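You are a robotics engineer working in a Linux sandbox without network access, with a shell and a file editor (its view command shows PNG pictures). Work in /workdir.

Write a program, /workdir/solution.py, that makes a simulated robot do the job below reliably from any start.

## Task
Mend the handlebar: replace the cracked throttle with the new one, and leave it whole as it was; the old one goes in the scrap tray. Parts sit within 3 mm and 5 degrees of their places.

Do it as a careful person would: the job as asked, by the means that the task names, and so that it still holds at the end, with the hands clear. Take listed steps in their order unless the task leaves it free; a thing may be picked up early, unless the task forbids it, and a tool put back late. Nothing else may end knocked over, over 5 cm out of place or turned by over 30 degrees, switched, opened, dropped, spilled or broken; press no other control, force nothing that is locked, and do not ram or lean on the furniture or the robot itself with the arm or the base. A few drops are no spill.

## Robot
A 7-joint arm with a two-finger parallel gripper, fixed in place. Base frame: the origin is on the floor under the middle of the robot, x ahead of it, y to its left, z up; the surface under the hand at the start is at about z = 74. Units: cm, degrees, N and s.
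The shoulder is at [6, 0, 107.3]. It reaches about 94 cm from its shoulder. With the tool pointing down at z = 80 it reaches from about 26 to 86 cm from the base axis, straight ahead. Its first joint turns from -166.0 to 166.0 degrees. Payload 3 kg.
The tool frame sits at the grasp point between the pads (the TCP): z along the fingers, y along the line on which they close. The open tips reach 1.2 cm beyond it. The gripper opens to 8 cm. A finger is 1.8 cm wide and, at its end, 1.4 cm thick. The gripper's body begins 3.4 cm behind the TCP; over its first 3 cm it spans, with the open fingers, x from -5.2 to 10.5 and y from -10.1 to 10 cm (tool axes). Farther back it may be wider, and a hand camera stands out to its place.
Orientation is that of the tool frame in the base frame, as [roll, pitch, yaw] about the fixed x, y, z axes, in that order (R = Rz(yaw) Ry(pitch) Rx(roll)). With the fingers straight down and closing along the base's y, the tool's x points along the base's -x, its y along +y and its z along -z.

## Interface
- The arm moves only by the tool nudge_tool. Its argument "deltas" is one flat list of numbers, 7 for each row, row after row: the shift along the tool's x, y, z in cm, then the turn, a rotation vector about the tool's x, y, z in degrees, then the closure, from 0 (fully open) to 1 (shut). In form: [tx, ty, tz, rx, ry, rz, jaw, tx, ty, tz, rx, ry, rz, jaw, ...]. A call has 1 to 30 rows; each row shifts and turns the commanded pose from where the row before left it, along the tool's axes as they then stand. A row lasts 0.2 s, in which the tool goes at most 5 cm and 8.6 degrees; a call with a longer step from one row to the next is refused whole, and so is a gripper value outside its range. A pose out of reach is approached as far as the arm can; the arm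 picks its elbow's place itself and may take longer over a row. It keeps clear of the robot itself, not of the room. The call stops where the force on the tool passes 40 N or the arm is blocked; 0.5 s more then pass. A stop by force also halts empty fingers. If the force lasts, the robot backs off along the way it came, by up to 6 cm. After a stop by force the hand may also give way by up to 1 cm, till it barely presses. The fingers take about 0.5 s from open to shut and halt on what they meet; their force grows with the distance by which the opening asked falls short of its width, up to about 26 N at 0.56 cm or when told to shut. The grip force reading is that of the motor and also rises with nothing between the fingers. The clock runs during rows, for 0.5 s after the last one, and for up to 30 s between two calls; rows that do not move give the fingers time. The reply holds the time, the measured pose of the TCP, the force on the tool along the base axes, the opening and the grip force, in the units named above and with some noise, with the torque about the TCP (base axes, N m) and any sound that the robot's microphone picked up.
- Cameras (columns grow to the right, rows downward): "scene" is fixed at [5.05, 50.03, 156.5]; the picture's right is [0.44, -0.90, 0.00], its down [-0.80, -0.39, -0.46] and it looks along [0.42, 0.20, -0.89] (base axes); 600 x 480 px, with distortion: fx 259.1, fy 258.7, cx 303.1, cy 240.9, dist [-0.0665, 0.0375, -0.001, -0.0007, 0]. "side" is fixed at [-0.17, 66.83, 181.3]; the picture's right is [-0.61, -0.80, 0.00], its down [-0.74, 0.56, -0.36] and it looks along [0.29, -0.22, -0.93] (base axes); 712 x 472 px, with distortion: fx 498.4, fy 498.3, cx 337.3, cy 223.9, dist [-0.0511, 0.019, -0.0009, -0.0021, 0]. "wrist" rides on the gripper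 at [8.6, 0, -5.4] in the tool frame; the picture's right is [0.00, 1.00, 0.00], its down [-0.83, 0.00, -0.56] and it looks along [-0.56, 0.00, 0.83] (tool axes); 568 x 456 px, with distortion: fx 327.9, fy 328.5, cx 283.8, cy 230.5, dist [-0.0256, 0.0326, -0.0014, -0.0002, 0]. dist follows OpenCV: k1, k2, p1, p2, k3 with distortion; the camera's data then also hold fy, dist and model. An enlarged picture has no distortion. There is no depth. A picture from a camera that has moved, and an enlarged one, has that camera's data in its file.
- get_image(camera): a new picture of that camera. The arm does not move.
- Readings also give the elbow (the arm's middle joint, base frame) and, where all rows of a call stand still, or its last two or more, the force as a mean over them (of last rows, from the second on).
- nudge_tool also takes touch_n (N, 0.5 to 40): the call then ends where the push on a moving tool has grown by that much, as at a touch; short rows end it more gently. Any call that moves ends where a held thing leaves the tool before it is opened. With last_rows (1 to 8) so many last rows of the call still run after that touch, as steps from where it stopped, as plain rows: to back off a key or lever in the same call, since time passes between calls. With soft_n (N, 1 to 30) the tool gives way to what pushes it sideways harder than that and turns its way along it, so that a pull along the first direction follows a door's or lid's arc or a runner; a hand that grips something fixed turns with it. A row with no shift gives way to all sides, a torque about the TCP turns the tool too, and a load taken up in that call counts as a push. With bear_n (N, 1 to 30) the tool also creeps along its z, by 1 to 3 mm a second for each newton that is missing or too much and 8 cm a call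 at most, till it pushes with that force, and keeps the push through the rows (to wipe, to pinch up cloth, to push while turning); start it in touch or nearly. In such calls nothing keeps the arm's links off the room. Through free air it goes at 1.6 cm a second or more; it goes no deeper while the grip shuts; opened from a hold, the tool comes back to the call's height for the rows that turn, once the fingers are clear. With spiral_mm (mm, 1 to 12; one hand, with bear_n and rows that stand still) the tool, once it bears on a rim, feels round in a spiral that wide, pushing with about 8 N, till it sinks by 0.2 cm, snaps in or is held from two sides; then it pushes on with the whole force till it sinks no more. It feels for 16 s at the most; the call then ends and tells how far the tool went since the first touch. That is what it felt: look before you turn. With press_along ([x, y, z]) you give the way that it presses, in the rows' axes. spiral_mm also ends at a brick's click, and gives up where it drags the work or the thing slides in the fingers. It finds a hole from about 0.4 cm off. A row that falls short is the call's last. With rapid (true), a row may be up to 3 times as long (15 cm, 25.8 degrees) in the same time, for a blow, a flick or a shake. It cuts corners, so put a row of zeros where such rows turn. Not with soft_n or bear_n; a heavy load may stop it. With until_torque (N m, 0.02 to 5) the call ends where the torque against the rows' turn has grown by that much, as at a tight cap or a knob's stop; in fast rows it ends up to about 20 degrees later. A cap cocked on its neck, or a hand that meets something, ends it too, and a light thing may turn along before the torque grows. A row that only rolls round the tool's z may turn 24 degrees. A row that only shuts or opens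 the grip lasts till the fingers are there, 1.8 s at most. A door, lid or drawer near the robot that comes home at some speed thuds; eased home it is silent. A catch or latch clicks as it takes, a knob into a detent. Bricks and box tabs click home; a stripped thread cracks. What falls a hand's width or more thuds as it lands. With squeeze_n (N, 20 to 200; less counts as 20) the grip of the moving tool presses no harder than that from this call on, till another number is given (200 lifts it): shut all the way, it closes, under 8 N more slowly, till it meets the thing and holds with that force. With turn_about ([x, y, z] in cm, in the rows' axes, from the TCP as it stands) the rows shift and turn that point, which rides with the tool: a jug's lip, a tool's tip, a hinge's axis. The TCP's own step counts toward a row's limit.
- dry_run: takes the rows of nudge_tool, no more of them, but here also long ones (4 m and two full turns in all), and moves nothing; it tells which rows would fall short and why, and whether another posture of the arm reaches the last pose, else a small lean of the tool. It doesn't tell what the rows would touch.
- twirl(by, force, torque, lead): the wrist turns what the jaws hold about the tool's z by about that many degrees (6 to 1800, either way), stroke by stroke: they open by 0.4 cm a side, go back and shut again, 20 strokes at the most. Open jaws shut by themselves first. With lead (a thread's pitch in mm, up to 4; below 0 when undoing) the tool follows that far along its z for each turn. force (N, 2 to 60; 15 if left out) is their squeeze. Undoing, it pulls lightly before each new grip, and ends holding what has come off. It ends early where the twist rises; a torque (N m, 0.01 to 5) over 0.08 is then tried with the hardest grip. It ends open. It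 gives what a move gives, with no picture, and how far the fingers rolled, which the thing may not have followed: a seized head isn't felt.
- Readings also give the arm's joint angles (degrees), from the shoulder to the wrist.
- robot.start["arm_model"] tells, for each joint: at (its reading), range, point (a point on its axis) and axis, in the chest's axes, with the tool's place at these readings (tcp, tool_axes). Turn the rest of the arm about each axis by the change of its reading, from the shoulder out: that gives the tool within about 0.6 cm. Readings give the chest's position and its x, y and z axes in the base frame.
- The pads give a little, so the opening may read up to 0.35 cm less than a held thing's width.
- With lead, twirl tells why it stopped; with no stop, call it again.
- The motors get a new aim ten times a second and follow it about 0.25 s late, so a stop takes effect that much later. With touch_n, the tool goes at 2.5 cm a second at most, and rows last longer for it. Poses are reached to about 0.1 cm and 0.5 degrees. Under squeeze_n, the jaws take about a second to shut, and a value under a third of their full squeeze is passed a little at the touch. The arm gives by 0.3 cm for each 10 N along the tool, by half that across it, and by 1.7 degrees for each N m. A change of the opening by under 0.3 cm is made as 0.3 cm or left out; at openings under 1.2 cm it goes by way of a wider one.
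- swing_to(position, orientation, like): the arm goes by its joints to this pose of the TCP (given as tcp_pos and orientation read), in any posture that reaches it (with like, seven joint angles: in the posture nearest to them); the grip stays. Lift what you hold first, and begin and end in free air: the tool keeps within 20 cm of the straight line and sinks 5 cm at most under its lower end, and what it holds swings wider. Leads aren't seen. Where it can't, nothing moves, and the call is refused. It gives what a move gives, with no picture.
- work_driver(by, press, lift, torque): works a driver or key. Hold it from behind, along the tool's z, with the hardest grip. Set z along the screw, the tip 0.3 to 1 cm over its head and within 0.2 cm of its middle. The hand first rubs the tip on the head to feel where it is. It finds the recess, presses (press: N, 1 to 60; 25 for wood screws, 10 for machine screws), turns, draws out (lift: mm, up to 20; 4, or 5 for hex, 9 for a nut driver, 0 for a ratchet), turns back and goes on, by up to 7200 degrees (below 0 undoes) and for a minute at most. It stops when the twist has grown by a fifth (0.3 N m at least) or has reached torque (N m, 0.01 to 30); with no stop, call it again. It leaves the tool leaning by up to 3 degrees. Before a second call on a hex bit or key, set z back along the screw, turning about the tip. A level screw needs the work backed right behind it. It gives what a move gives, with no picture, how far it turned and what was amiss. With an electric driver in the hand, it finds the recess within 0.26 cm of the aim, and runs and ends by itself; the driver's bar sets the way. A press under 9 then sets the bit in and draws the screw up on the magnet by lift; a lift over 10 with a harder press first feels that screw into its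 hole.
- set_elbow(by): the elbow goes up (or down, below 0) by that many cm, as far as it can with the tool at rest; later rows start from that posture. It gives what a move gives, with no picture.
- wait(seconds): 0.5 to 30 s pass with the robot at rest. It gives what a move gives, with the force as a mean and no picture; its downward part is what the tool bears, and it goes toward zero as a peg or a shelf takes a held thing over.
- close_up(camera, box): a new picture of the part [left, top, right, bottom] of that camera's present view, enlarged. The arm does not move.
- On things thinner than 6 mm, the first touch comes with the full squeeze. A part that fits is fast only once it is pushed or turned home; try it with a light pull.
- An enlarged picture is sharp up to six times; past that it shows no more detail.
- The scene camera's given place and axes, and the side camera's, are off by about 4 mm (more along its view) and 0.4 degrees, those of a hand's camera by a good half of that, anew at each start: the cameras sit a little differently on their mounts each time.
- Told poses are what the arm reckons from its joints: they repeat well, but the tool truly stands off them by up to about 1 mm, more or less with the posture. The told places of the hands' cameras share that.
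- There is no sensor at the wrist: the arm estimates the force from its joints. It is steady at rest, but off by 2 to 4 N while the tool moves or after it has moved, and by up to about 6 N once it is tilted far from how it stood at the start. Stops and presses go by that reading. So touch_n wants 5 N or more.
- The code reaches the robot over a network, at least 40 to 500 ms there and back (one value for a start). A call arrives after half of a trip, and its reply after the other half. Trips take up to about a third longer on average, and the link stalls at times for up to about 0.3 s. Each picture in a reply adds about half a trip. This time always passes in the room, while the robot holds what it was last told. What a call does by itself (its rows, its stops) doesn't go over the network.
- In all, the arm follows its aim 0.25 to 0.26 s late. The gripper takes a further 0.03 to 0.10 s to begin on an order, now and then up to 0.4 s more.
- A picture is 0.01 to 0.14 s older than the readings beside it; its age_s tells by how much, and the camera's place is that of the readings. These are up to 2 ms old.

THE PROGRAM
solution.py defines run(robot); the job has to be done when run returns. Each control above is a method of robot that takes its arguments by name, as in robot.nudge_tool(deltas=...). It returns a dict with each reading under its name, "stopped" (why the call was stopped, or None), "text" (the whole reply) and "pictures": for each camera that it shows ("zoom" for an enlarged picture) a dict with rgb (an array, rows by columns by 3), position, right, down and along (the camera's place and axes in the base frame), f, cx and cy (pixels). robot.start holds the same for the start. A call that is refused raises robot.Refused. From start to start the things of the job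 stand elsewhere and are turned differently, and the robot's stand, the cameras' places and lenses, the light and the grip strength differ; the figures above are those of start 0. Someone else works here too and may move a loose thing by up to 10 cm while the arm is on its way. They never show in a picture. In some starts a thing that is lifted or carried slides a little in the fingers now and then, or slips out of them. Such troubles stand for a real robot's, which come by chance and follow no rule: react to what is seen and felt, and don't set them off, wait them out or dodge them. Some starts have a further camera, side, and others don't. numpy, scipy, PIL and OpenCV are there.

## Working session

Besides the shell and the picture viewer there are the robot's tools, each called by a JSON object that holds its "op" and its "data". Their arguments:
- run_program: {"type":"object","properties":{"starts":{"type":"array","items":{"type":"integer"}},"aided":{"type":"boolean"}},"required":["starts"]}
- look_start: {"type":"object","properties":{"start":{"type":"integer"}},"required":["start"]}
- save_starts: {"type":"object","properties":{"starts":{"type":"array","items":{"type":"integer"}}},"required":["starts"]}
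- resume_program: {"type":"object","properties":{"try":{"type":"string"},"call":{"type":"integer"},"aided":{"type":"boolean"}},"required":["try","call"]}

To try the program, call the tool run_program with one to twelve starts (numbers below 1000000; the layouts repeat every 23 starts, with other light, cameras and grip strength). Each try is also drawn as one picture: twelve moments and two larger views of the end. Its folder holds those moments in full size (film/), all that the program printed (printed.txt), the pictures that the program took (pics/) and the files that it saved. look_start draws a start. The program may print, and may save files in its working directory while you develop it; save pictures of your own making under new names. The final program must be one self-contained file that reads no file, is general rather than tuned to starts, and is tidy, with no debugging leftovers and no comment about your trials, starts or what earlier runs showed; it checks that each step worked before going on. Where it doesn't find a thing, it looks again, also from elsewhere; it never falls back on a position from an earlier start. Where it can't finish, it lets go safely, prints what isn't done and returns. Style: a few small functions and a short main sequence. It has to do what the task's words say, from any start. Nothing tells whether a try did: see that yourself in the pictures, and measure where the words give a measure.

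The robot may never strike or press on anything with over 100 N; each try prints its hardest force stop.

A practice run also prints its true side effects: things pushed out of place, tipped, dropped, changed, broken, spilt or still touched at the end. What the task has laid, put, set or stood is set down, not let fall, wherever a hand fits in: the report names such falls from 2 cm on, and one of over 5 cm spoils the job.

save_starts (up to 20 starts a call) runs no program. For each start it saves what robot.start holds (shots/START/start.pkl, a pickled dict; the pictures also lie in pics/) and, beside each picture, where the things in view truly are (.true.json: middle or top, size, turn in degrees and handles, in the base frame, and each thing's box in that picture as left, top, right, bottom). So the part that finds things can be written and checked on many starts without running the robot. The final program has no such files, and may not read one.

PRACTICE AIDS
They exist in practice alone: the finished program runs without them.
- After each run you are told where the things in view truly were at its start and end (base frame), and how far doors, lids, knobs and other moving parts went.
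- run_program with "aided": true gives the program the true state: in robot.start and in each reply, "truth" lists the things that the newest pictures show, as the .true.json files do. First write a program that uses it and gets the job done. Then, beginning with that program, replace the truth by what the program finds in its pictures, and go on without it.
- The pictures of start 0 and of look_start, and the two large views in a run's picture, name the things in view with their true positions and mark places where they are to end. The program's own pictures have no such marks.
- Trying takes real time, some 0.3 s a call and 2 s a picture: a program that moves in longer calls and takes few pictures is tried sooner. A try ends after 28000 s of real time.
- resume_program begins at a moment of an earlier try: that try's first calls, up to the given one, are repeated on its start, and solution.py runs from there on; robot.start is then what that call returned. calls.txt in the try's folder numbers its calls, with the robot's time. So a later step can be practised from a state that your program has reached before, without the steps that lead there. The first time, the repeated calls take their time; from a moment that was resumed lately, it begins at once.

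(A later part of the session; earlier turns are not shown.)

```bash
cd /workdir && ls && wc -l src/*.py && cat src/a_geometry.py src/b_things.py
```

```text
base.py
col.py
data
dev.py
ed.py
lg.sh
mc1.pkl
mc2.pkl
mk.sh
mont.py
o1.txt
o2.txt
pics
runs
shots
sm.sh
solution.py
src
src_v1
src_v2
start0
t1.py
t10.py
t11.py
t12.py
t13.py
t14.py
t15.py
t16.py
t2.py
t3.py
t4.py
t5.py
t6.py
t7.py
t8.py
t9.py
tab.py
tr.sh
x1.py
x2.py
x2h.py
x3.py
x4.py
  134 src/a_geometry.py
   54 src/b_things.py
  183 src/c_vision.py
   93 src/d_find.py
  101 src/e_arm.py
  202 src/f_plan.py
  180 src/g_look.py
  280 src/h_job.py
   72 src/z_debug.py
 1299 total
"""Replace the cracked throttle on the handlebar.

The wrist camera finds the bar, the parts rest, the scrap tray and the parts by
fitting their outlines. Cap, grip and collar wait on the rest while the throttle
is changed. Units are cm, degrees and N. A pose is a 4x4 matrix; a part's x axis
is its own axis and points towards the free end of the bar.
"""
import copy
import itertools
from collections import namedtuple

import cv2
import numpy as np
from scipy.ndimage import gaussian_filter1d
from scipy.spatial import ConvexHull
from scipy.spatial.transform import Rotation

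X, Y, UP = np.eye(3)


class Trouble(Exception):
    """A step did not work."""


class Lost(Exception):
    """The job cannot be finished."""


# ---------------------------------------------------------------- geometry

def unit(v):
    return v / np.linalg.norm(v, axis=-1, keepdims=True)


def shift(v):
    pose = np.eye(4)
    pose[:3, 3] = v
    return pose


def turn(axis, degrees=1.0):
    pose = np.eye(4)
    pose[:3, :3] = Rotation.from_rotvec(axis * degrees, degrees=True).as_matrix()
    return pose


def frame(origin, x, z=UP):
    """The pose whose x axis is x and whose z axis is as near to z as it can be."""
    x = unit(x)
    y = unit(np.cross(z if abs(unit(z) @ x) < 0.999 else np.roll(z, 1), x))
    pose = shift(origin)
    pose[:3, :3] = np.column_stack([x, y, np.cross(x, y)])
    return pose


def inv(pose):
    return np.linalg.inv(pose)


def at(pose):
    return pose[:3, 3]


def axis_of(pose):
    return pose[:3, 0]


def carry(pose, points):
    return points @ pose[:3, :3].T + at(pose)


def angle(a, b):
    return np.degrees(np.arccos(np.clip(unit(a) @ unit(b), -1, 1)))


def rotation(pose):
    return Rotation.from_matrix(pose[:3, :3]).as_rotvec(degrees=True)


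def skin_of(triangles, spacing):
    """Points spread over triangles; their corners come first."""
    points = [triangles.reshape(-1, 3)]
    for a, b, c in triangles:
        n = int(2 * max(np.linalg.norm(b - a), np.linalg.norm(c - a)) / spacing) + 2
        s, t = np.mgrid[0:1:n * 1j, 0:1:n * 1j].reshape(2, -1)
        points.append((a + np.outer(s, b - a) + np.outer(t, c - a))[s + t < 1.001])
    points = np.vstack(points)
    return points[np.unique(np.floor(points / spacing), axis=0, return_index=True)[1]]


class Solid:
    """A convex body of one colour, with points along its edges and over its skin."""

    def __init__(self, corners, colour=None, spacing=0.5):
        hull = ConvexHull(corners)
        self.corners, self.colour = corners, colour
        self.planes = np.unique(hull.equations.round(6), axis=0)
        edges = []
        for i, (face, others) in enumerate(zip(hull.simplices, hull.neighbors)):
            for k, j in enumerate(others):
                sides = hull.equations[[i, j], :3]
                if j > i and sides[0] @ sides[1] < 0.9999:
                    a, b = corners[np.delete(face, k)]
                    n = int(np.linalg.norm(b - a) / spacing) + 1
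                    edges += [[a + (b - a) * (t + 0.5) / n, unit(b - a), *sides] for t in range(n)]
        self.edges = np.array(edges)
        self.skin = skin_of(corners[hull.simplices], max(spacing, 0.7))

    def entry(self, eye, points):
        """Where the lines from eye (0) to the points (1) enter the body; inf if they miss."""
        height = self.planes[:, :3] @ eye + self.planes[:, 3]
        rate = (points - eye) @ self.planes[:, :3].T + 1e-12
        enter = np.where(rate < 0, -height / rate, 0).max(1)
        leave = np.where(rate > 0, -height / rate, np.inf).min(1)
        return np.where(enter < leave, enter, np.inf)


def corners_of(x, y, z):
    return np.array(list(itertools.product(x, y, z)), float)


def block(x, y, z, colour=None):
    return Solid(corners_of(x, y, z), colour)


def tapered(one_end, other_end, colour=None, spacing=0.5):
    return Solid(np.vstack([one_end, other_end]), colour, spacing)


def drum(x0, x1, radius, colour=None, chamfer=0.06):
    t = np.linspace(0, 2 * np.pi, 48, endpoint=False)
    rings = [(x0, radius - chamfer), (x0 + chamfer, radius), (x1 - chamfer, radius), (x1, radius - chamfer)]
    return Solid(np.vstack([np.c_[x + 0 * t, r * np.cos(t), r * np.sin(t)] for x, r in rings]), colour, 0.3)



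# -------------------------------------------------------------- the things

class Thing:
    """solids are what the camera looks for. The hand keeps clear of them, or of the walls of a hollow thing."""

    def __init__(self, name, solids, walls=None):
        self.name, self.solids = name, solids
        self.skin = np.vstack([solid.skin for solid in walls or solids])


class Part(Thing):
    """A round part.

    drums are (from, to, radius, chamfer), and the first is the one to grip, at one
    of the spots. seat is the part's place, counted from the bar's end.
    """

    def __init__(self, name, colour, seat, spots, drums):
        super().__init__(name, [drum(a, b, r, colour, c) for a, b, r, c in drums])
        self.colour, self.seat, self.spots, self.drums = colour, seat, spots, drums
        self.inner, self.outer = min(d[0] for d in drums), max(d[1] for d in drums)
        self.width, self.radius = 2 * drums[0][2], max(d[2] for d in drums)


CAP = Part("bar end cap", "black", 0.2, [0.85, 0.3], [(-0.17, 1.4, 1.68, 0.1), (-1.4, -0.17, 0.78, 0.06)])
GRIP = Part("half grip", "brown", -3.35, [0, 2], [(-3.3, 3.3, 1.59, 0.06)])
COLLAR = Part("spacer collar", "red", -7.4, [0.35], [(-0.7, 0.7, 1.78, 0.06)])
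THROTTLE = [(-0.8, 3.2, 1.75, 0.06), (-3.2, -0.8, 2.2, 0.2)]
OLD = Part("cracked throttle", "grey", -11.3, [0.6, 2], THROTTLE)
NEW = Part("new throttle", "black", -11.3, [0.6, 2], THROTTLE)
FITTED = (OLD, COLLAR, GRIP, CAP)
PARTS = (NEW, *FITTED)

BAR_HEIGHT, RAIL_HEIGHT, RAIL_GAP, TRAY_FLOOR = 10.5, 2.0, 1.05, 0.4
CRADLE = [-11.3, 0, 3.3]
BAR = Thing("handlebar", [drum(-16, 0, 1.11), drum(-17, -14.5, 1.7, "black"), drum(-55, -17, 1.7),
                          block((-29.4, -24.6), (-2.6, 9.5), (-2.6, 3)), block((-29, -25), (5.5, 9.5), (-10.5, 5.2)),
                          block((-31.5, -22.5), (3, 12), (-10.5, -9.6))])
REST = Thing("parts rest", [block((-17.5, 17.5), (-3, 3), (0, 0.6), "wood")] + [
    block(x, (RAIL_GAP * side, 1.65 * side), (0.6, RAIL_HEIGHT), "wood") for x in ((-5.4, 17), (-12, -8.2)) for side in (1, -1)])
TRAY = Thing("scrap tray", [tapered(corners_of((-7.1, 7.1), (-5.1, 5.1), [0]), corners_of((-7.5, 7.5), (-5.5, 5.5), [3]), "yellow")],
             [wall for side in (1, -1) for wall in (block((-7.5, 7.5), (4.9 * side, 5.5 * side), (0, 3)),
                                                    block((6.9 * side, 7.5 * side), (-5.5, 5.5), (0, 3)))])
LEAFLET = Thing("leaflet", [tapered(corners_of((-21, 21), (0, 0.2), [0]), corners_of((-21, 21), (13.7, 13.9), [26.5]), "paper", 1.5)])

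FINGER = [block((-0.95, 0.95), (-0.05, 1.45), (-1.1, 1.25), "black"),
          tapered(corners_of((-1, 1), (0.7, 1.5), [-1.0]), corners_of((-1.2, 1.2), (1.3, 3.0), [-3.6]))]
OPEN_PADS = [Solid(corners_of((-0.81, 0.89), (3.97 * side, 4.94 * side), (-0.56, 0.97)), "black", 0.2) for side in (1, -1)]
HAND = np.array([[(-2, 2), (-10.2, 10.2), (-7, -3.4)], [(-3, 3), (-10.2, 10.2), (-10.5, -7)],
                 [(-5.3, 0), (-1.6, 1.6), (-10, -4.4)], [(7.3, 11), (-1.6, 1.6), (-8.6, -4.4)],
                 [(0, 9.5), (-1, 1), (-11, -7)], [(-5, 6), (-9.5, 6), (-14, -10)], [(-6, 6), (-6, 6), (-27, -14)]])
ASSEMBLY = [drum(a + p.seat, b + p.seat, r, p.colour, c) for p in FITTED for a, b, r, c in p.drums]
```

```bash
cd /workdir && cat src/e_arm.py src/f_plan.py
```

```text
# ----------------------------------------------------------------- the arm

SHOULDER = np.array([6, 0, 107.3])
HAND_LENGTH, WRIST_OFFSET = 20.7, 8.8
DOWN = turn(X, 180)


def lean_and_yaw(tools):
    """Tool poses as a lean from straight down, a yaw, and how far that is from the middle of the wrist's range."""
    x, z, out = tools[..., :3, 0], tools[..., :3, 2], tools[..., :3, 3] - SHOULDER
    lean = unit(np.cross(z, UP) + 1e-12) * np.degrees(np.arccos((-z[..., 2:]).clip(-1, 1)))
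    x = x + x[..., 2:] / (1.000001 - z[..., 2:]) * (z - UP)
    middle = np.degrees(np.arctan2(out[..., 1], out[..., 0])) + 225
    twist = (np.degrees(np.arctan2(x[..., 1], x[..., 0])) - middle + 180) % 360 - 180
    return lean, middle + twist, twist


def strain(tools):
    """How awkward tool poses are for the arm; inf where it is not sure to reach them."""
    lean, _, twist = lean_and_yaw(tools)
    lean, z = np.linalg.norm(lean, axis=-1), tools[..., :3, 2]
    wrist = tools[..., :3, 3] - HAND_LENGTH * z - SHOULDER
    reach = np.hypot(np.sum(wrist * z, -1), np.linalg.norm(np.cross(wrist, z), axis=-1) - WRIST_OFFSET)
    able = (lean < 56) & (np.abs(twist) < 156) & (20 < reach) & (reach < 70.5)
    return np.where(able, lean / 20 + ramp(np.abs(twist), 100, 156) + 3 * ramp(reach, 62, 70.5), np.inf)


def steps_along(way, cm, degrees=7.0):
    """Poses along a way, without its first, at most so many cm and degrees apart."""
    poses = []
    for a, b in zip(way, way[1:]):
        (lean0, lean1), (yaw0, yaw1), _ = lean_and_yaw(np.array([a, b]))
        n = max(np.linalg.norm(at(b) - at(a)) / cm, (np.linalg.norm(lean1 - lean0) + abs(yaw1 - yaw0)) / degrees)
        for t in np.linspace(0, 1, int(n + 0.999) + 1)[1:]:
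            poses.append(shift(at(a) + t * (at(b) - at(a))) @ turn(lean0 + t * (lean1 - lean0)) @ turn(UP, yaw0 + t * (yaw1 - yaw0)) @ DOWN)
    return poses


class Arm:
    """The arm and its gripper. aim is the commanded pose, tool the measured one."""

    def __init__(self, robot):
        self.robot, self.reading, self.closure = robot, robot.start, 0.0
        self.aim = self.tool

    @property
    def tool(self):
        pose = shift(self.reading["tcp_pos"])
        pose[:3, :3] = Rotation.from_euler("xyz", self.reading["orientation"], degrees=True).as_matrix()
        return pose

    @property
    def opening(self):
        return self.reading["opening"]

    def nudge(self, rows, **options):
        try:
            self.reading = self.robot.nudge_tool(deltas=[float(v) for v in rows], **options)
        except self.robot.Refused as refusal:
            self.aim = self.tool
            raise Trouble(str(refusal)) from refusal

    def send(self, poses, **options):
        """Go through the poses. Returns whether a touch ended the move."""
        for first in range(0, len(poses), 30):
            rows = []
            for pose in poses[first:first + 30]:
                step, self.aim = inv(self.aim) @ pose, pose
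                rows += [*at(step), *rotation(step), self.closure]
            self.nudge(rows, **options)
            if self.reading["stopped"]:
                self.aim = self.tool
                if options and "left the tool" not in self.reading["stopped"]:
                    return True
                raise Trouble(self.reading["stopped"])
        return False

    def move(self, *way, pace=4.0):
        """Move through free air, at pace cm a row."""
        self.send(steps_along([self.aim, *way], pace))
        miss, self.aim = inv(self.tool) @ self.aim, self.tool
        if np.linalg.norm(at(miss)) > 1 or np.linalg.norm(rotation(miss)) > 4:
            raise Trouble("the arm fell short of its goal")

    def feel(self, *way, force, pace=0.4):
        """Move slowly and stop at a touch. Returns whether there was one."""
        return self.send(steps_along([self.aim, *way], pace, 2.0), touch_n=force)

    def seek(self, way):
        """Push gently along a way, feeling round for the hole, and on till it goes no farther."""
        self.send([self.aim] * 2, bear_n=10, spiral_mm=5, press_along=[float(v) for v in way @ self.aim[:3, :3]])
        self.aim = self.tool

    def grip(self, opening, rows=1):
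        self.closure = float(np.clip(1 - opening / 8, 0, 1))
        self.nudge([0, 0, 0, 0, 0, 0, self.closure] * rows)

    def heard(self, *sounds):
        return any(sound in line for line in self.reading["text"].splitlines() if line.startswith("heard") for sound in sounds)


# ---------------------------------------------------------------- planning

Hold = namedtuple("Hold", "tool width cost slack", defaults=[1.6])
SCANT, AMPLE = 0.5, 2.0
ROLLS = np.array([turn(X, roll) for roll in range(0, 360, 15)])


class Bench:
    """What is known of the workplace. places holds the poses of the things that are not in the hand."""

    def __init__(self, bar):
        self.places = {}
        self.set_bar(bar)

    def set_bar(self, bar):
        self.bar, self.table = bar, bar[2, 3] - BAR_HEIGHT
        self.places.update({BAR: bar, **{part: self.seat(part) for part in FITTED}})

    def seat(self, part):
        return self.bar @ shift(X * part.seat)

    def on_bar(self, pose):
        along, *across = at(inv(self.bar) @ pose)
        return np.linalg.norm(across) < 0.8 and along < 4

    def give_at(self, pose):
        return ON_BAR if self.on_bar(pose) else LOOSE

    def in_tray(self, pose):
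        return (np.abs(at(inv(self.places[TRAY]) @ pose)) < [6.2, 4.2, 4]).all()

    def has_room_for(self, part, pose):
        """Whether a part can be there: above the table and not within another part."""
        others = [part_room(other, self.places[other], at(pose)[None]) for other in PARTS if other is not part and other in self.places]
        return min(others) > 0 and carry(pose, part.skin)[:, 2].min() > self.table - 0.7

    def obstacles(self, but=None):
        return np.vstack([carry(pose, thing.skin) for thing, pose in self.places.items() if thing is not but])

    def hiding(self, but=None):
        return [(thing.solids, pose) for thing, pose in self.places.items() if thing not in (but, REST, TRAY, LEAFLET)]


def hand_room(tools, narrow, wide, points, table):
    """The room (cm) round the hand at each tool pose, for openings from narrow to wide. The fingers need a fifth of it."""
    finger = np.array([[(-0.9, 0.9), (narrow / 2, wide / 2 + 1.4), (-1, 1.2)],
                       [(-1.1, 1.1), (narrow / 2 + 0.6, wide / 2 + 2.7), (-3.4, -1)]])
    boxes, weights = np.vstack([HAND, finger, finger * [[1], [-1], [1]]]), [1] * len(HAND) + [5] * 4
    middles, halves, tools = boxes.mean(2), np.ptp(boxes, axis=2) / 2, np.array(tools)
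    local = (points - tools[:, None, :3, 3]) @ tools[:, :3, :3]
    near = (np.abs(local - [3, 0, -13]) < [10, 12, 15]).all(-1)
    rooms = np.full(near.shape, AMPLE)
    rooms[near] = (np.linalg.norm((np.abs(local[near][:, None] - middles) - halves).clip(0), axis=2) * weights).min(1)
    heights = tools[:, 2, 3:] + tools[:, 2, :3] @ middles.T - np.abs(tools[:, 2, :3]) @ halves.T - table
    return np.hstack([rooms, heights * weights]).min(1).clip(max=AMPLE)


def part_room(part, pose, points):
    local = carry(inv(pose), points)
    along, out = local[:, 0], np.hypot(local[:, 1], local[:, 2])
    return min(np.hypot(np.maximum(a - along, along - b).clip(0), (out - r).clip(0)).min() for a, b, r, _ in part.drums)


def way_out(tool):
    """From a grasp to the place from which the hand looks at it."""
    lifted = shift(UP * 0.8) @ tool
    return [tool] + [lifted @ shift(-UP * back) for back in (0, 2, 4, 6.5)]


def way_off(bench, part, pose, tool):
    """From a grasp on the bar to where the part is clear of the bar's end."""
    length = 1.5 - part.inner - (inv(bench.bar) @ pose)[0, 3]
    return [shift(axis_of(bench.bar) * d) @ tool for d in np.linspace(0, length, 8)]


def way_wriggling(bench, tool):
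    """From just before the bar's end, 2.5 cm on, twisting to and fro as one does with rubber."""
    rolls = itertools.cycle((0, 7, 14, 7, 0, -7, -14, -7))
    return [bench.bar @ shift(-X * d) @ turn(X, roll) @ inv(bench.bar) @ tool for d, roll in zip(np.linspace(0, 2.5, 25), rolls)]


def room_to_work(bench, part, hold, pose, points):
    """The least room there is in taking a part from a pose, or in putting it there."""
    tool = pose @ hold.tool
    way, wide = way_out(tool), min(8, hold.width + hold.slack)
    room = hand_room(way[:1], hold.width, wide, points, bench.table)[0]
    if room < SCANT:
        return room
    room = min(room, *hand_room(way[1:], hold.width, wide, points, bench.table))
    if bench.on_bar(pose):
        way = way_off(bench, part, pose, tool)
        way += way_wriggling(bench, way[-2])[2::4] if part is GRIP else []
        return min(room, *hand_room(way, hold.width, hold.width, points, bench.table))
    return min(room, *(2 * part_room(part, t @ inv(hold.tool), points) for t in way[2:]))


def holds(part):
    """The ways to hold a part, across its width or by its ends: tool poses in the part's frame."""
    slants = [(pitch, 0.3) for pitch in range(-50, 51, 10)] + [(-50, 0.8), (50, 0.8), (-70, 1.1), (70, 1.1)]
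    across = [Hold(shift(X * spot) @ turn(Y, pitch) @ turn(UP, yaw) @ DOWN @ shift(-UP * shy), part.width, k / 2 + yaw / 90 + 6 * (shy - 0.3))
              for k, spot in enumerate(part.spots) for pitch, shy in slants for yaw in (0, 180)]
    by_ends = [Hold(shift(UP * min(1.3, part.radius - 0.8)) @ turn(UP, yaw) @ DOWN, part.outer - part.inner, 3) for yaw in (90, 270)]
    return [hold for hold in across + by_ends if hand_room([hold.tool], 8, 8, part.skin, -99) > SCANT]


def easiest(bench, part, hold, spots, points, limit=np.inf):
    """Of (cost, pose) spots, turned about their axes, the best to reach with this hold: its cost and pose."""
    poses = (np.array([pose for _, pose in spots]).reshape(-1, 1, 4, 4) @ ROLLS).reshape(-1, 4, 4)
    costs = np.repeat([cost for cost, _ in spots], len(ROLLS)) + strain(poses @ hold.tool)
    order, best = np.argsort(costs), (np.inf, None)
    for batch in np.array_split(order, 1 + len(order) // 100):
        batch = batch[costs[batch] < limit]
        if not len(batch):
            break
        for k in batch[hand_room(poses[batch] @ hold.tool, hold.width, hold.width, points[::23], bench.table) > SCANT]:
            room = room_to_work(bench, part, hold, poses[k], points) if costs[k] < limit else 0
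            if room > SCANT and costs[k] + 2 * (AMPLE - room) < limit:
                limit = costs[k] + 2 * (AMPLE - room)
                best = limit, poses[k]
    return best


def plan_grasp(bench, part, spots):
    """The best hold that serves where the part is and at one of the spots; None if there is none."""
    points, pose = bench.obstacles(but=part), bench.places[part]
    picks = []
    for hold in holds(part):
        cost, rolled = easiest(bench, part, hold, [(hold.cost, pose)], points)
        if rolled is not None:
            picks.append((cost, hold, rolled))
    limit, best = np.inf, None
    for cost, hold, rolled in sorted(picks, key=lambda pick: pick[0]):
        cost += easiest(bench, part, hold, spots, points, limit - cost)[0]
        if cost < limit:
            limit, best = cost, hold._replace(tool=inv(pose) @ rolled @ hold.tool)
    return best


def rough_hold(bench, part):
    """For a part that lies awkwardly: any hold by which the fingers get round it, though it will turn in them."""
    pose, points = bench.places[part], bench.obstacles(but=part)
    middle = shift([*at(pose)[:2], max(pose[2, 3], bench.table + 1.45)])
    tools = np.array([middle @ turn(UP, yaw) @ turn(X, roll) @ turn(Y, pitch) @ DOWN @ shift(-UP * shy) for yaw in range(0, 360, 10)
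                      for roll in (0, -15, 15) for pitch in range(-54, 55, 9) for shy in (0.2, 0.8)])
    skew = np.degrees(np.arcsin(np.abs(tools[:, :3, 1] @ axis_of(pose)).clip(0, 1)))
    costs = strain(tools) + np.minimum(skew, 90 - skew) / 10
    for tool in tools[np.argsort(costs)[:np.isfinite(costs).sum()]]:
        x, y, z = carry(inv(tool) @ pose, part.skin).T
        hold = Hold(inv(pose) @ tool, 2 * np.abs(y[(np.abs(x) < 1.3) & (z < 1.5)]).max(), np.inf, 0.9)
        rooms = (hand_room(way, 0.8 * hold.width, hold.width + hold.slack, some, bench.table).min()
                 for way, some in (([tool], points[::11]), (way_out(tool), points)))
        if hold.width + hold.slack < 8 and all(room > 0.7 * SCANT for room in rooms):
            return hold
    raise Lost(f"the hand cannot get at the {part.name}")


def free_spots(bench, part, spots, room):
    points = bench.obstacles(but=part)
    return [(cost, pose) for cost, pose in spots if part_room(part, shift(UP * 0.7) @ pose, points) > room]


def resting(part, place):
    """The pose in which a part, turned as place is, touches the level of place."""
    return shift(-UP * (part.skin @ place[2, :3]).min()) @ place


def lying(part, pose, floor):
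    """The pose of a part that has sunk from a pose till it lies level on a floor."""
    return resting(part, frame([*at(pose)[:2], floor], axis_of(pose) * [1, 1, 0] + 1e-6))


def its_seat(bench, part):
    return [(0, bench.seat(part))]


def the_table(bench, part):
    spots = [(8 + np.hypot(x - 10, y + 4) / 8 + abs(tilt) / 4, resting(part, bench.bar @ shift([x, y, -BAR_HEIGHT]) @ turn(Y, tilt)))
             for x in range(4, 20, 2) for y in range(-16, 5, 2) for tilt in (0, -22, 22)]
    return free_spots(bench, part, spots, 2.5)


def the_rest(bench, part):
    """Where a part may wait: on the rails, from their outer end on, or else on the table."""
    height = RAIL_HEIGHT + np.sqrt(part.radius ** 2 - RAIL_GAP ** 2)
    spots = [((16.2 - x) / 3, bench.places[REST] @ shift([x - part.outer, 0, height]))
             for x in np.arange(16.2, part.outer - part.inner - 5, -0.4)]
    return free_spots(bench, part, spots, 0.45) + the_table(bench, part)


def the_tray(bench, part):
    spots = [(np.hypot(x, y) / 4 + abs(tilt) / 8,
              resting(part, bench.places[TRAY] @ shift([x, y, TRAY_FLOOR]) @ turn(UP, yaw) @ turn(Y, tilt)))
             for x in (-3, 0, 3) for y in (-2.2, -1.2, 0, 1.2, 2.2) for yaw in range(0, 360, 30) for tilt in (0, -14, 14, -26, 26)]
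    return free_spots(bench, part, spots, 0.4)


Goal = namedtuple("Goal", "words spots holds_at")
OFF_THE_BAR = Goal("off the bar", the_rest, lambda bench, part, pose: not bench.on_bar(pose) and not bench.in_tray(pose))
IN_THE_TRAY = Goal("in the scrap tray", the_tray, lambda bench, part, pose: bench.in_tray(pose))
IN_ITS_SEAT = Goal("in its seat", its_seat, lambda bench, part, pose: np.linalg.norm(at(pose) - at(bench.seat(part))) < 0.3)
```

```bash
cd /workdir && cat src/g_look.py src/h_job.py
```

```text
# --------------------------------------------------------- looking around

TABLE = 74.0
SURE = 0.5


class Job:
    """The robot and what it knows. part is what it holds, hold is how."""

    def __init__(self, robot):
        self.robot, self.arm = robot, Arm(robot)
        self.camera = Camera(robot.start["pictures"]["wrist"], self.arm.tool)
        self.bench = self.part = self.hold = self.firm_opening = self.just_found = None

    def look(self):
        return View(self.robot.get_image(camera="wrist")["pictures"]["wrist"], self.camera, self.arm.opening)

    def held_pose(self):
        return self.arm.tool @ inv(self.hold.tool)

    def hiding(self, but=None):
        held = [(self.part.solids, self.held_pose())] if self.part not in (None, but) else []
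        return self.bench.hiding(but) + held

    def room(self, tools, every=1):
        """The least room that the hand and what it holds have at these poses."""
        points, opening = self.bench.obstacles()[::every], self.arm.opening
        room = hand_room(tools, opening, opening, points, self.bench.table).min()
        if self.part:
            room = min(room, *(2 * part_room(self.part, tool @ inv(self.hold.tool), points) for tool in tools))
        return room


def ways(bench, start, goal):
    """Ways from pose to pose: drawn back along the fingers or not, then level at some height, straight or round a corner."""
    away = bench.bar[:3, 1]
    for a, b in itertools.product(*([pose @ shift(-UP * back) for back in (0, 4.5, 11)] for pose in (start, goal))):
        yield [start, a, b, goal]
        for height in (6, 7.5, 9, 11.5, 14, 18, 23, 30):
            c, d = (shift(UP * (bench.table + height - pose[2, 3])) @ pose for pose in (a, b))
            across = away * ((at(d) - at(c)) @ away)
            for corner in (c, shift(0.4 * across) @ c, shift(across) @ c, shift(-0.4 * across) @ d, shift(-across) @ d):
                yield [start, a, c, corner, d, b, goal]


def effort(job, way):
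    """A way's length. With a part in the hand, height counts too, the more so towards the table's front edge."""
    points = carry(inv(job.bench.bar), np.array([at(pose) for pose in way]))
    _, away, up = np.linspace(points[:-1], points[1:], 5).T
    risk = ((up + BAR_HEIGHT) / 5) ** 2 * (1 + 2 * ramp(-away, 8, 20)) * bool(job.part)
    return np.linalg.norm(np.diff(points, axis=0), axis=1) @ (1 + risk.mean(1))


def travel(job, goal):
    """Go to a pose by the easiest way that is clear; slowly, if a part is in the hand."""
    start = job.arm.aim
    choices = sorted(ways(job.bench, start, goal), key=lambda way: effort(job, way))
    for need in (max(SCANT, min(job.room([start]), job.room([goal])) - 0.2), SCANT / 2):
        for way in choices:
            reachable = np.isfinite(strain(np.array(way)))
            if reachable.all() == reachable[[0, -1]].all() and job.room(way[3:], 11) > need:
                steps = steps_along(way, 1.5) or [goal]
                if job.room(steps, 11) > need and job.room(steps) > need:
                    return job.arm.move(*way, pace=1.2 if job.part else 4.0)
    raise Trouble("there is no clear way for the hand")


def viewpoint(job, target, back, distance, tilt):
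    """The tool pose whose camera looks at a target from the side back, tilted from straight down."""
    along = -UP * np.cos(np.radians(tilt)) - unit(back) * np.sin(np.radians(tilt))
    return frame(target - distance * along, np.cross(back, UP), along) @ inv(job.camera.mount)


def looks(job, poses, most=9):
    """Pictures from those of the poses that the hand can reach."""
    views = []
    for pose in poses:
        if len(views) < most and np.isfinite(strain(pose)) and job.room([pose]) > 1.5:
            travel(job, pose)
            views.append(job.look())
    return views


def find_bar(job, height):
    """Sweep the camera over the table till the bar is in sight."""
    here = np.degrees(np.arctan2(job.arm.tool[1, 3], job.arm.tool[0, 3] - SHOULDER[0]))
    job.arm.move(shift(UP * (TABLE + height - job.arm.aim[2, 3])) @ job.arm.aim)
    for reach in (38, 50):
        for azimuth in sorted(range(-75, 76, 25), key=lambda a: (a % 50, abs(a - here))):
            job.arm.move(shift([SHOULDER[0], 0, TABLE + height]) @ turn(UP, azimuth) @ shift(X * reach) @ turn(Y, 180))
            score, bar = spot_bar(job.look(), TABLE)
            if score > SURE:
                return bar
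    raise Trouble("the handlebar is not to be seen")


def outlooks(job):
    """Sets of pictures of the table from above: round the bar's end first, then farther afield."""
    bar = job.bench.bar
    out, away = bar[:3, 0], bar[:3, 1]
    yield looks(job, [bar @ shift([-14, -12, 24]) @ turn(UP, -90) @ DOWN,
                      viewpoint(job, carry(bar, [2, -12, -10]), -away, 42, 15),
                      viewpoint(job, carry(bar, [-8, -8, -10]), out, 42, 34)])
    for x, y in ((-5, 2), (18, -6), (-28, -8), (-5, -22)):
        views = looks(job, [viewpoint(job, carry(bar, [x, y, -10]), back, 38, 25) for back in (-away, out, out - away, away)], 2)
        if views:
            yield views


def measure_bar(job):
    """Find the bar exactly from close views all round, which also refine the camera's mounting."""
    bench = job.bench
    out, away = bench.bar[:3, 0], bench.bar[:3, 1]
    sides = ((out, 34), (out + away, 30), (out - away, 55), (-away, 55), (-away - out, 20))
    views = looks(job, [viewpoint(job, carry(bench.bar, -6 * X), back, 20, tilt) for back, tilt in sides])
    bench.set_bar(fit(ASSEMBLY, bench.bar, views, (2, 2, 2, 0, 5, 5), (12, 8, 5) + FINE, camera_give=(0.06, 0.25)))
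    if judge(ASSEMBLY, bench.bar, views) < SURE:
        raise Trouble("the handlebar does not look as it should")


def find_furniture(job, views):
    """Note where the views show the leaflet, the rest and the tray."""
    bench, hiding = job.bench, job.hiding()
    found = {thing: spot_flat(thing.solids, views, bench.table, axis_of(bench.places.get(thing, bench.bar)), hiding) for thing in (REST, TRAY)}
    found[LEAFLET] = spot_leaflet(views, bench.bar, hiding)
    bench.places.update({thing: pose for thing, (score, pose) in found.items() if score > SURE})


def find_part(job, part, views, side=0):
    """Follow up what the views show of a part with closer looks, from that side on. Returns whether it was found."""
    bench, hiding = job.bench, job.hiding(part)
    out, away = bench.bar[:3, 0], bench.bar[:3, 1]
    sides = ((out, 30), (-away, 35), (out - away, 45), (out + away, 25), (-away - out, 25))
    for lead in leads(part, bench, views, hiding)[:3]:
        close = looks(job, [viewpoint(job, at(lead), back, distance, tilt)
                            for distance in (25, 32) for back, tilt in sides[side:] + sides[:side]], 2)
        if close:
            afresh = spot_on_bar(part, bench, close, hiding) if bench.on_bar(lead) else spot_part(part, at(lead), close, bench.table, hiding)
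            score, pose = better(best_fit(part.solids, [lead], close, bench.give_at(lead), hiding), afresh)
            if score > SURE and bench.has_room_for(part, pose):
                reversible = len(part.drums) == 1
                bench.places[part] = pose @ turn(UP, 180 * (reversible and axis_of(pose) @ (out + UP) < 0))
                return True
    return False


def survey(job, wanted):
    """Find out afresh where the loose things are. The search goes on till the wanted part is found."""
    bench, views = job.bench, outlooks(job)
    first = next(views)
    find_furniture(job, first)
    for part in PARTS:
        if part is not wanted and judge(part.solids, bench.places[part], first, job.hiding(part), 3.5) < SURE:
            find_part(job, part, first)
    if not any(find_part(job, wanted, some, k) for k, some in enumerate(itertools.chain([first], views))):
        raise Lost(f"the {wanted.name} is nowhere to be seen")
    job.just_found = wanted


def first_survey(job, height):
    """Find the bar, learn the camera's ways on it, and find the rest and the tray."""
    job.camera.error, job.camera.white = np.eye(4), None
    job.bench = bench = Bench(find_bar(job, height))
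    views = outlooks(job)
    first = next(views)
    table = carry(bench.bar, corners_of(range(-10, 25, 2), range(-20, 6, 2), [-BAR_HEIGHT]))
    job.camera.white = np.median(first[1].colours(table[None])[0], axis=0) * first[1].white()
    find_mounting(first)
    bench.set_bar(fit(ASSEMBLY, bench.bar, first, (2, 2, 2, 0, 0, 5), COARSE[1:] + FINE))
    find_furniture(job, first)
    measure_bar(job)
    for some in itertools.chain([first], views):
        find_furniture(job, some)
        if {REST, TRAY, LEAFLET} <= set(bench.places):
            break
    if not {REST, TRAY} <= set(bench.places):
        raise Trouble("the parts rest and the scrap tray are not both to be seen")
    bench.places[NEW] = bench.places[REST] @ shift(CRADLE)


# ----------------------------------------------------- handling the parts

def check_part(job, part):
    """Look whether a part is about where it is thought to be, and note its place more exactly.

    A part that has just been found from other sides may be hidden from this one.
    """
    bench, before = job.bench, job.bench.places[part]
    settled = lying(part, before, carry(before, part.skin)[:, 2].min())
    guesses = [before, settled] if differ(settled, before, 0.6) else [before]
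    score, pose = best_fit(part.solids, guesses, [job.look()], bench.give_at(before), job.hiding(part))
    trusted, job.just_found = job.just_found is part, None
    if score > SURE:
        bench.places[part] = pose
    elif not trusted:
        raise Trouble(f"the {part.name} is not where it was")


def differ(a, b, cm):
    return np.linalg.norm(at(a) - at(b)) > cm or angle(axis_of(a), axis_of(b)) > 12 * cm


def is_squashed(job):
    return job.part is GRIP and job.arm.opening < job.hold.width - 0.15


def squashed(part, hold, opening):
    """The shape of a soft part in the fingers: narrower between them and wider across."""
    closing = hold.tool[:3, 1]
    across = np.cross(X, closing)
    stretch = np.eye(3) + (opening / hold.width - 1) * (np.outer(closing, closing) - np.outer(across, across) / 2)
    return [Solid(solid.corners @ stretch, solid.colour, 0.3) for solid in part.solids]


def check_opening(job):
    if abs(job.arm.opening - job.firm_opening) > (0.25 if job.part is GRIP else 0.16):
        raise Trouble(f"the {job.part.name} is slipping out of the fingers")


def check_hold(job):
    """Look how the part sits in the fingers. Returns whether it has slid in them."""
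    check_opening(job)
    part, view, tool, before = job.part, job.look(), job.arm.tool, job.held_pose()
    solids = squashed(part, job.hold, job.arm.opening) if is_squashed(job) else part.solids
    slid = [tool @ shift([x, 0, z]) @ turn(Y, a) @ inv(job.hold.tool) for x in (-1, 0, 1) for z in (0, 0.6) for a in range(-30, 31, 10)]
    score, pose = best_fit(solids, [before], [view], IN_HAND, job.hiding(part))
    if score < 0.75:
        other, other_pose = best_fit(solids, slid, [view], IN_HAND, job.hiding(part))
        score, pose = (other, other_pose) if other > score + 0.1 else (score, pose)
    if score < SURE:
        raise Trouble(f"the {part.name} is not seen in the fingers")
    job.hold = job.hold._replace(tool=inv(pose) @ tool)
    return differ(pose, before, 0.45)


def close_gently(arm, width):
    """Hold the rubber grip so lightly that it stays nearly round. The jaws take a while to settle on it."""
    for _ in range(6):
        arm.grip(width + 0.4)
        arm.grip(width - 0.48, rows=3)
        arm.grip(width - 0.48, rows=4)
        if not arm.reading["stopped"] and 3 < arm.reading["grasp_force"] < 13 and arm.opening < width - 0.15:
            return True
    return False


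def close_firmly(arm, width):
    arm.grip(0)
    return -0.4 < arm.opening - width < 0.3


def close_anyhow(arm, _):
    arm.grip(0)
    return arm.opening > 0.8


def reach_for(job, part, hold):
    """Bring the open fingers round a part. Returns False if a last look shows that it has moved."""
    arm, before = job.arm, job.bench.places[part]
    arm.grip(hold.width + hold.slack)
    travel(job, way_out(before @ hold.tool)[-1])
    check_part(job, part)
    if differ(job.bench.places[part], before, 1.0):
        return False
    way = way_out(job.bench.places[part] @ hold.tool)
    arm.move(way[-1], way[-2], pace=2)
    if arm.feel(way[1], way[0], force=8):
        raise Trouble(f"the hand met something on its way to the {part.name}")
    return True


def pick_up(job, part, goal):
    """Take a part, with a hold that suits the goal if there is one."""
    arm, bench = job.arm, job.bench
    proper = plan_grasp(bench, part, goal.spots(bench, part)) or plan_grasp(bench, part, the_table(bench, part))
    hold = proper or rough_hold(bench, part)
    if not reach_for(job, part, hold):
        return
    pose = bench.places[part]
    close = close_anyhow if not proper else close_gently if part is GRIP and not bench.on_bar(pose) else close_firmly
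    if not close(arm, hold.width):
        arm.grip(hold.width + hold.slack)
        raise Trouble(f"the fingers have not closed on the {part.name}")
    job.part, job.hold, job.firm_opening = part, hold, arm.opening
    del bench.places[part]
    if not proper:
        raise Trouble(f"the {part.name} must be laid where the hand has more room")
    arm.move(way_off(bench, part, pose, arm.aim)[-1] if bench.on_bar(pose) else way_out(arm.aim)[2], pace=0.6)
    check_opening(job)


def let_go(job):
    """Open the fingers and draw back."""
    job.bench.places[job.part], job.part = job.held_pose(), None
    job.arm.grip(max(job.arm.opening, job.hold.width) + job.hold.slack)
    job.arm.move(*way_out(job.arm.aim), pace=1.5)


def set_down(job, pose):
    way = way_out(pose @ job.hold.tool)
    job.arm.move(way[2], pace=1)
    touched = job.arm.feel(way[1], force=8) or job.arm.feel(shift(-UP * 0.8) @ way[0], force=5, pace=0.2)
    if not touched or differ(job.held_pose(), pose, 0.6):
        raise Trouble(f"the {job.part.name} has not come to rest where it should")


def slide_on(job, pose):
    """Thread the part on to the bar, or the cap into it, and push it home."""
    arm, bench, part = job.arm, job.bench, job.part
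    out = axis_of(bench.bar)

    def short():
        return (at(job.held_pose()) - at(pose)) @ out

    before = way_off(bench, part, pose, pose @ job.hold.tool)[-1]
    arm.move(before, pace=1)
    arm.move(shift(-out) @ before, pace=0.5)
    start = short()
    if part is GRIP:
        arm.send(way_wriggling(bench, shift(-0.2 * out) @ arm.aim))
    else:
        arm.seek(-out)
    if short() > start - 1 or (is_squashed(job) and arm.opening < job.firm_opening + 0.1):
        raise Trouble(f"the {part.name} has missed the bar")
    if part is CAP:
        if not arm.heard("snap", "click"):
            arm.feel(shift((-2 - short()) * out) @ arm.aim, force=30, pace=0.15)
            if not arm.heard("snap", "click"):
                raise Trouble("the cap has not snapped in")
        return
    arm.grip(0)
    if short() > 0.6:
        arm.feel(shift((0.4 - short()) * out) @ arm.aim, force=15, pace=0.5)
    if not arm.feel(shift((-1.2 - short()) * out) @ arm.aim, force=10, pace=0.15):
        arm.move(arm.tool)


def destination(job, goal):
    """The best pose for the held part: at the goal if this hold allows it, else on the table for another hold."""
    bench, part = job.bench, job.part
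    for spots in (goal.spots, the_table):
        _, pose = easiest(bench, part, job.hold, spots(bench, part), bench.obstacles())
        if pose is not None:
            return pose
    raise Trouble(f"there is no place for the {part.name}")


def hover(bench, part, pose, tool):
    """Where the hand stops to look at the held part: above the bar's end, above the tray's rim, or just above the place."""
    if bench.on_bar(pose):
        return shift(UP * 2.5) @ way_off(bench, part, pose, tool)[-1]
    return way_out(tool)[-1 if bench.in_tray(pose) else 2]


def put(job, goal):
    """Carry the held part to its destination, leave it there and see that it has stayed."""
    bench, part = job.bench, job.part
    for _ in range(4):
        pose = destination(job, goal)
        travel(job, hover(bench, part, pose, pose @ job.hold.tool))
        if not check_hold(job):
            (slide_on if bench.on_bar(pose) else set_down)(job, pose)
            let_go(job)
            return check_part(job, part)
    raise Trouble(f"the {part.name} keeps sliding in the fingers")


def lay_down(job):
    """Lower a badly held part till it touches a bit of table that is clear and in easy reach."""
    arm, bench, hold = job.arm, job.bench, job.hold
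    points = bench.obstacles()
    low = points[points[:, 2] < bench.table + 13, :2]

    def drawback(spot):
        clear, far = np.linalg.norm(low - spot[:2], axis=1).min(), np.linalg.norm(spot - SHOULDER)
        return np.linalg.norm(spot - at(arm.aim)) / 8 - min(6, clear) + 4 * ramp(far, 78, 90)

    for spot in sorted(carry(bench.bar, corners_of(range(0, 22, 2), range(-16, 7, 2), [-BAR_HEIGHT])), key=drawback):
        above, down = (shift(spot + UP * height - at(arm.aim)) @ arm.aim for height in (7, 1.5))
        rooms = hand_room(steps_along([above, down], 1.5) + way_out(down), 0, min(8, hold.width + hold.slack), points, -99)
        if np.isfinite(strain(down)) and rooms.min() > SCANT:
            travel(job, above)
            arm.feel(down, force=6, pace=0.3)
            return


def get_clear(job):
    """After a step that failed: empty the hand without dropping anything, and draw back."""
    arm, bench, part = job.arm, job.bench, job.part
    arm.aim = arm.tool
    if part is None:
        return arm.move(*way_out(arm.aim), pace=1.5)
    pose = job.held_pose()
    threaded = bench.on_bar(pose) and (inv(bench.bar) @ pose)[0, 3] < -0.3
    if arm.opening > 0.8 and not threaded:
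        arm.move(way_off(bench, part, pose, arm.aim)[-1] if bench.on_bar(pose) else way_out(arm.aim)[2], pace=0.6)
        lay_down(job)
    let_go(job)
    if not threaded:
        bench.places[part] = lying(part, bench.places[part], bench.table)


# ----------------------------------------------------------------- the job

STEPS = [(CAP, OFF_THE_BAR), (GRIP, OFF_THE_BAR), (COLLAR, OFF_THE_BAR), (OLD, IN_THE_TRAY),
         (NEW, IN_ITS_SEAT), (COLLAR, IN_ITS_SEAT), (GRIP, IN_ITS_SEAT), (CAP, IN_ITS_SEAT)]


def get_to_know(job):
    """Survey the workplace, if need be again from other heights."""
    for height in (38, 45, 33):
        try:
            return first_survey(job, height)
        except Trouble as trouble:
            print("Looking again:", trouble)
    raise Lost("the things for the job were not found")


def bring(job, part, goal, sure=True):
    """Get a part to its goal. After a mishap the hand is emptied and everything is looked for afresh."""
    for _ in range(14):
        try:
            if not sure:
                get_clear(job)
                survey(job, part)
                sure = True
            if goal.holds_at(job.bench, part, job.bench.places[part]):
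                return
            pick_up(job, part, goal)
            if job.part:
                put(job, goal)
        except Trouble as trouble:
            print("Going over it again:", trouble)
            sure = False
    raise Lost(f"the {part.name} could not be put {goal.words}")


def give_up(job, reason, steps):
    """Say what is left undone, empty the hand and draw back."""
    print(f"Stopped: {reason}. Not done:", "; ".join(f"{part.name} {goal.words}" for part, goal in steps))
    for _ in range(3):
        try:
            return get_clear(job)
        except Trouble as trouble:
            print("In drawing back:", trouble)


def run(robot):
    job, steps = Job(robot), list(STEPS)
    try:
        get_to_know(job)
        while steps:
            bring(job, *steps[0])
            steps.pop(0)
        steps.append((OLD, IN_THE_TRAY))
        bring(job, OLD, IN_THE_TRAY, sure=False)
    except Lost as reason:
        give_up(job, reason, steps)
```

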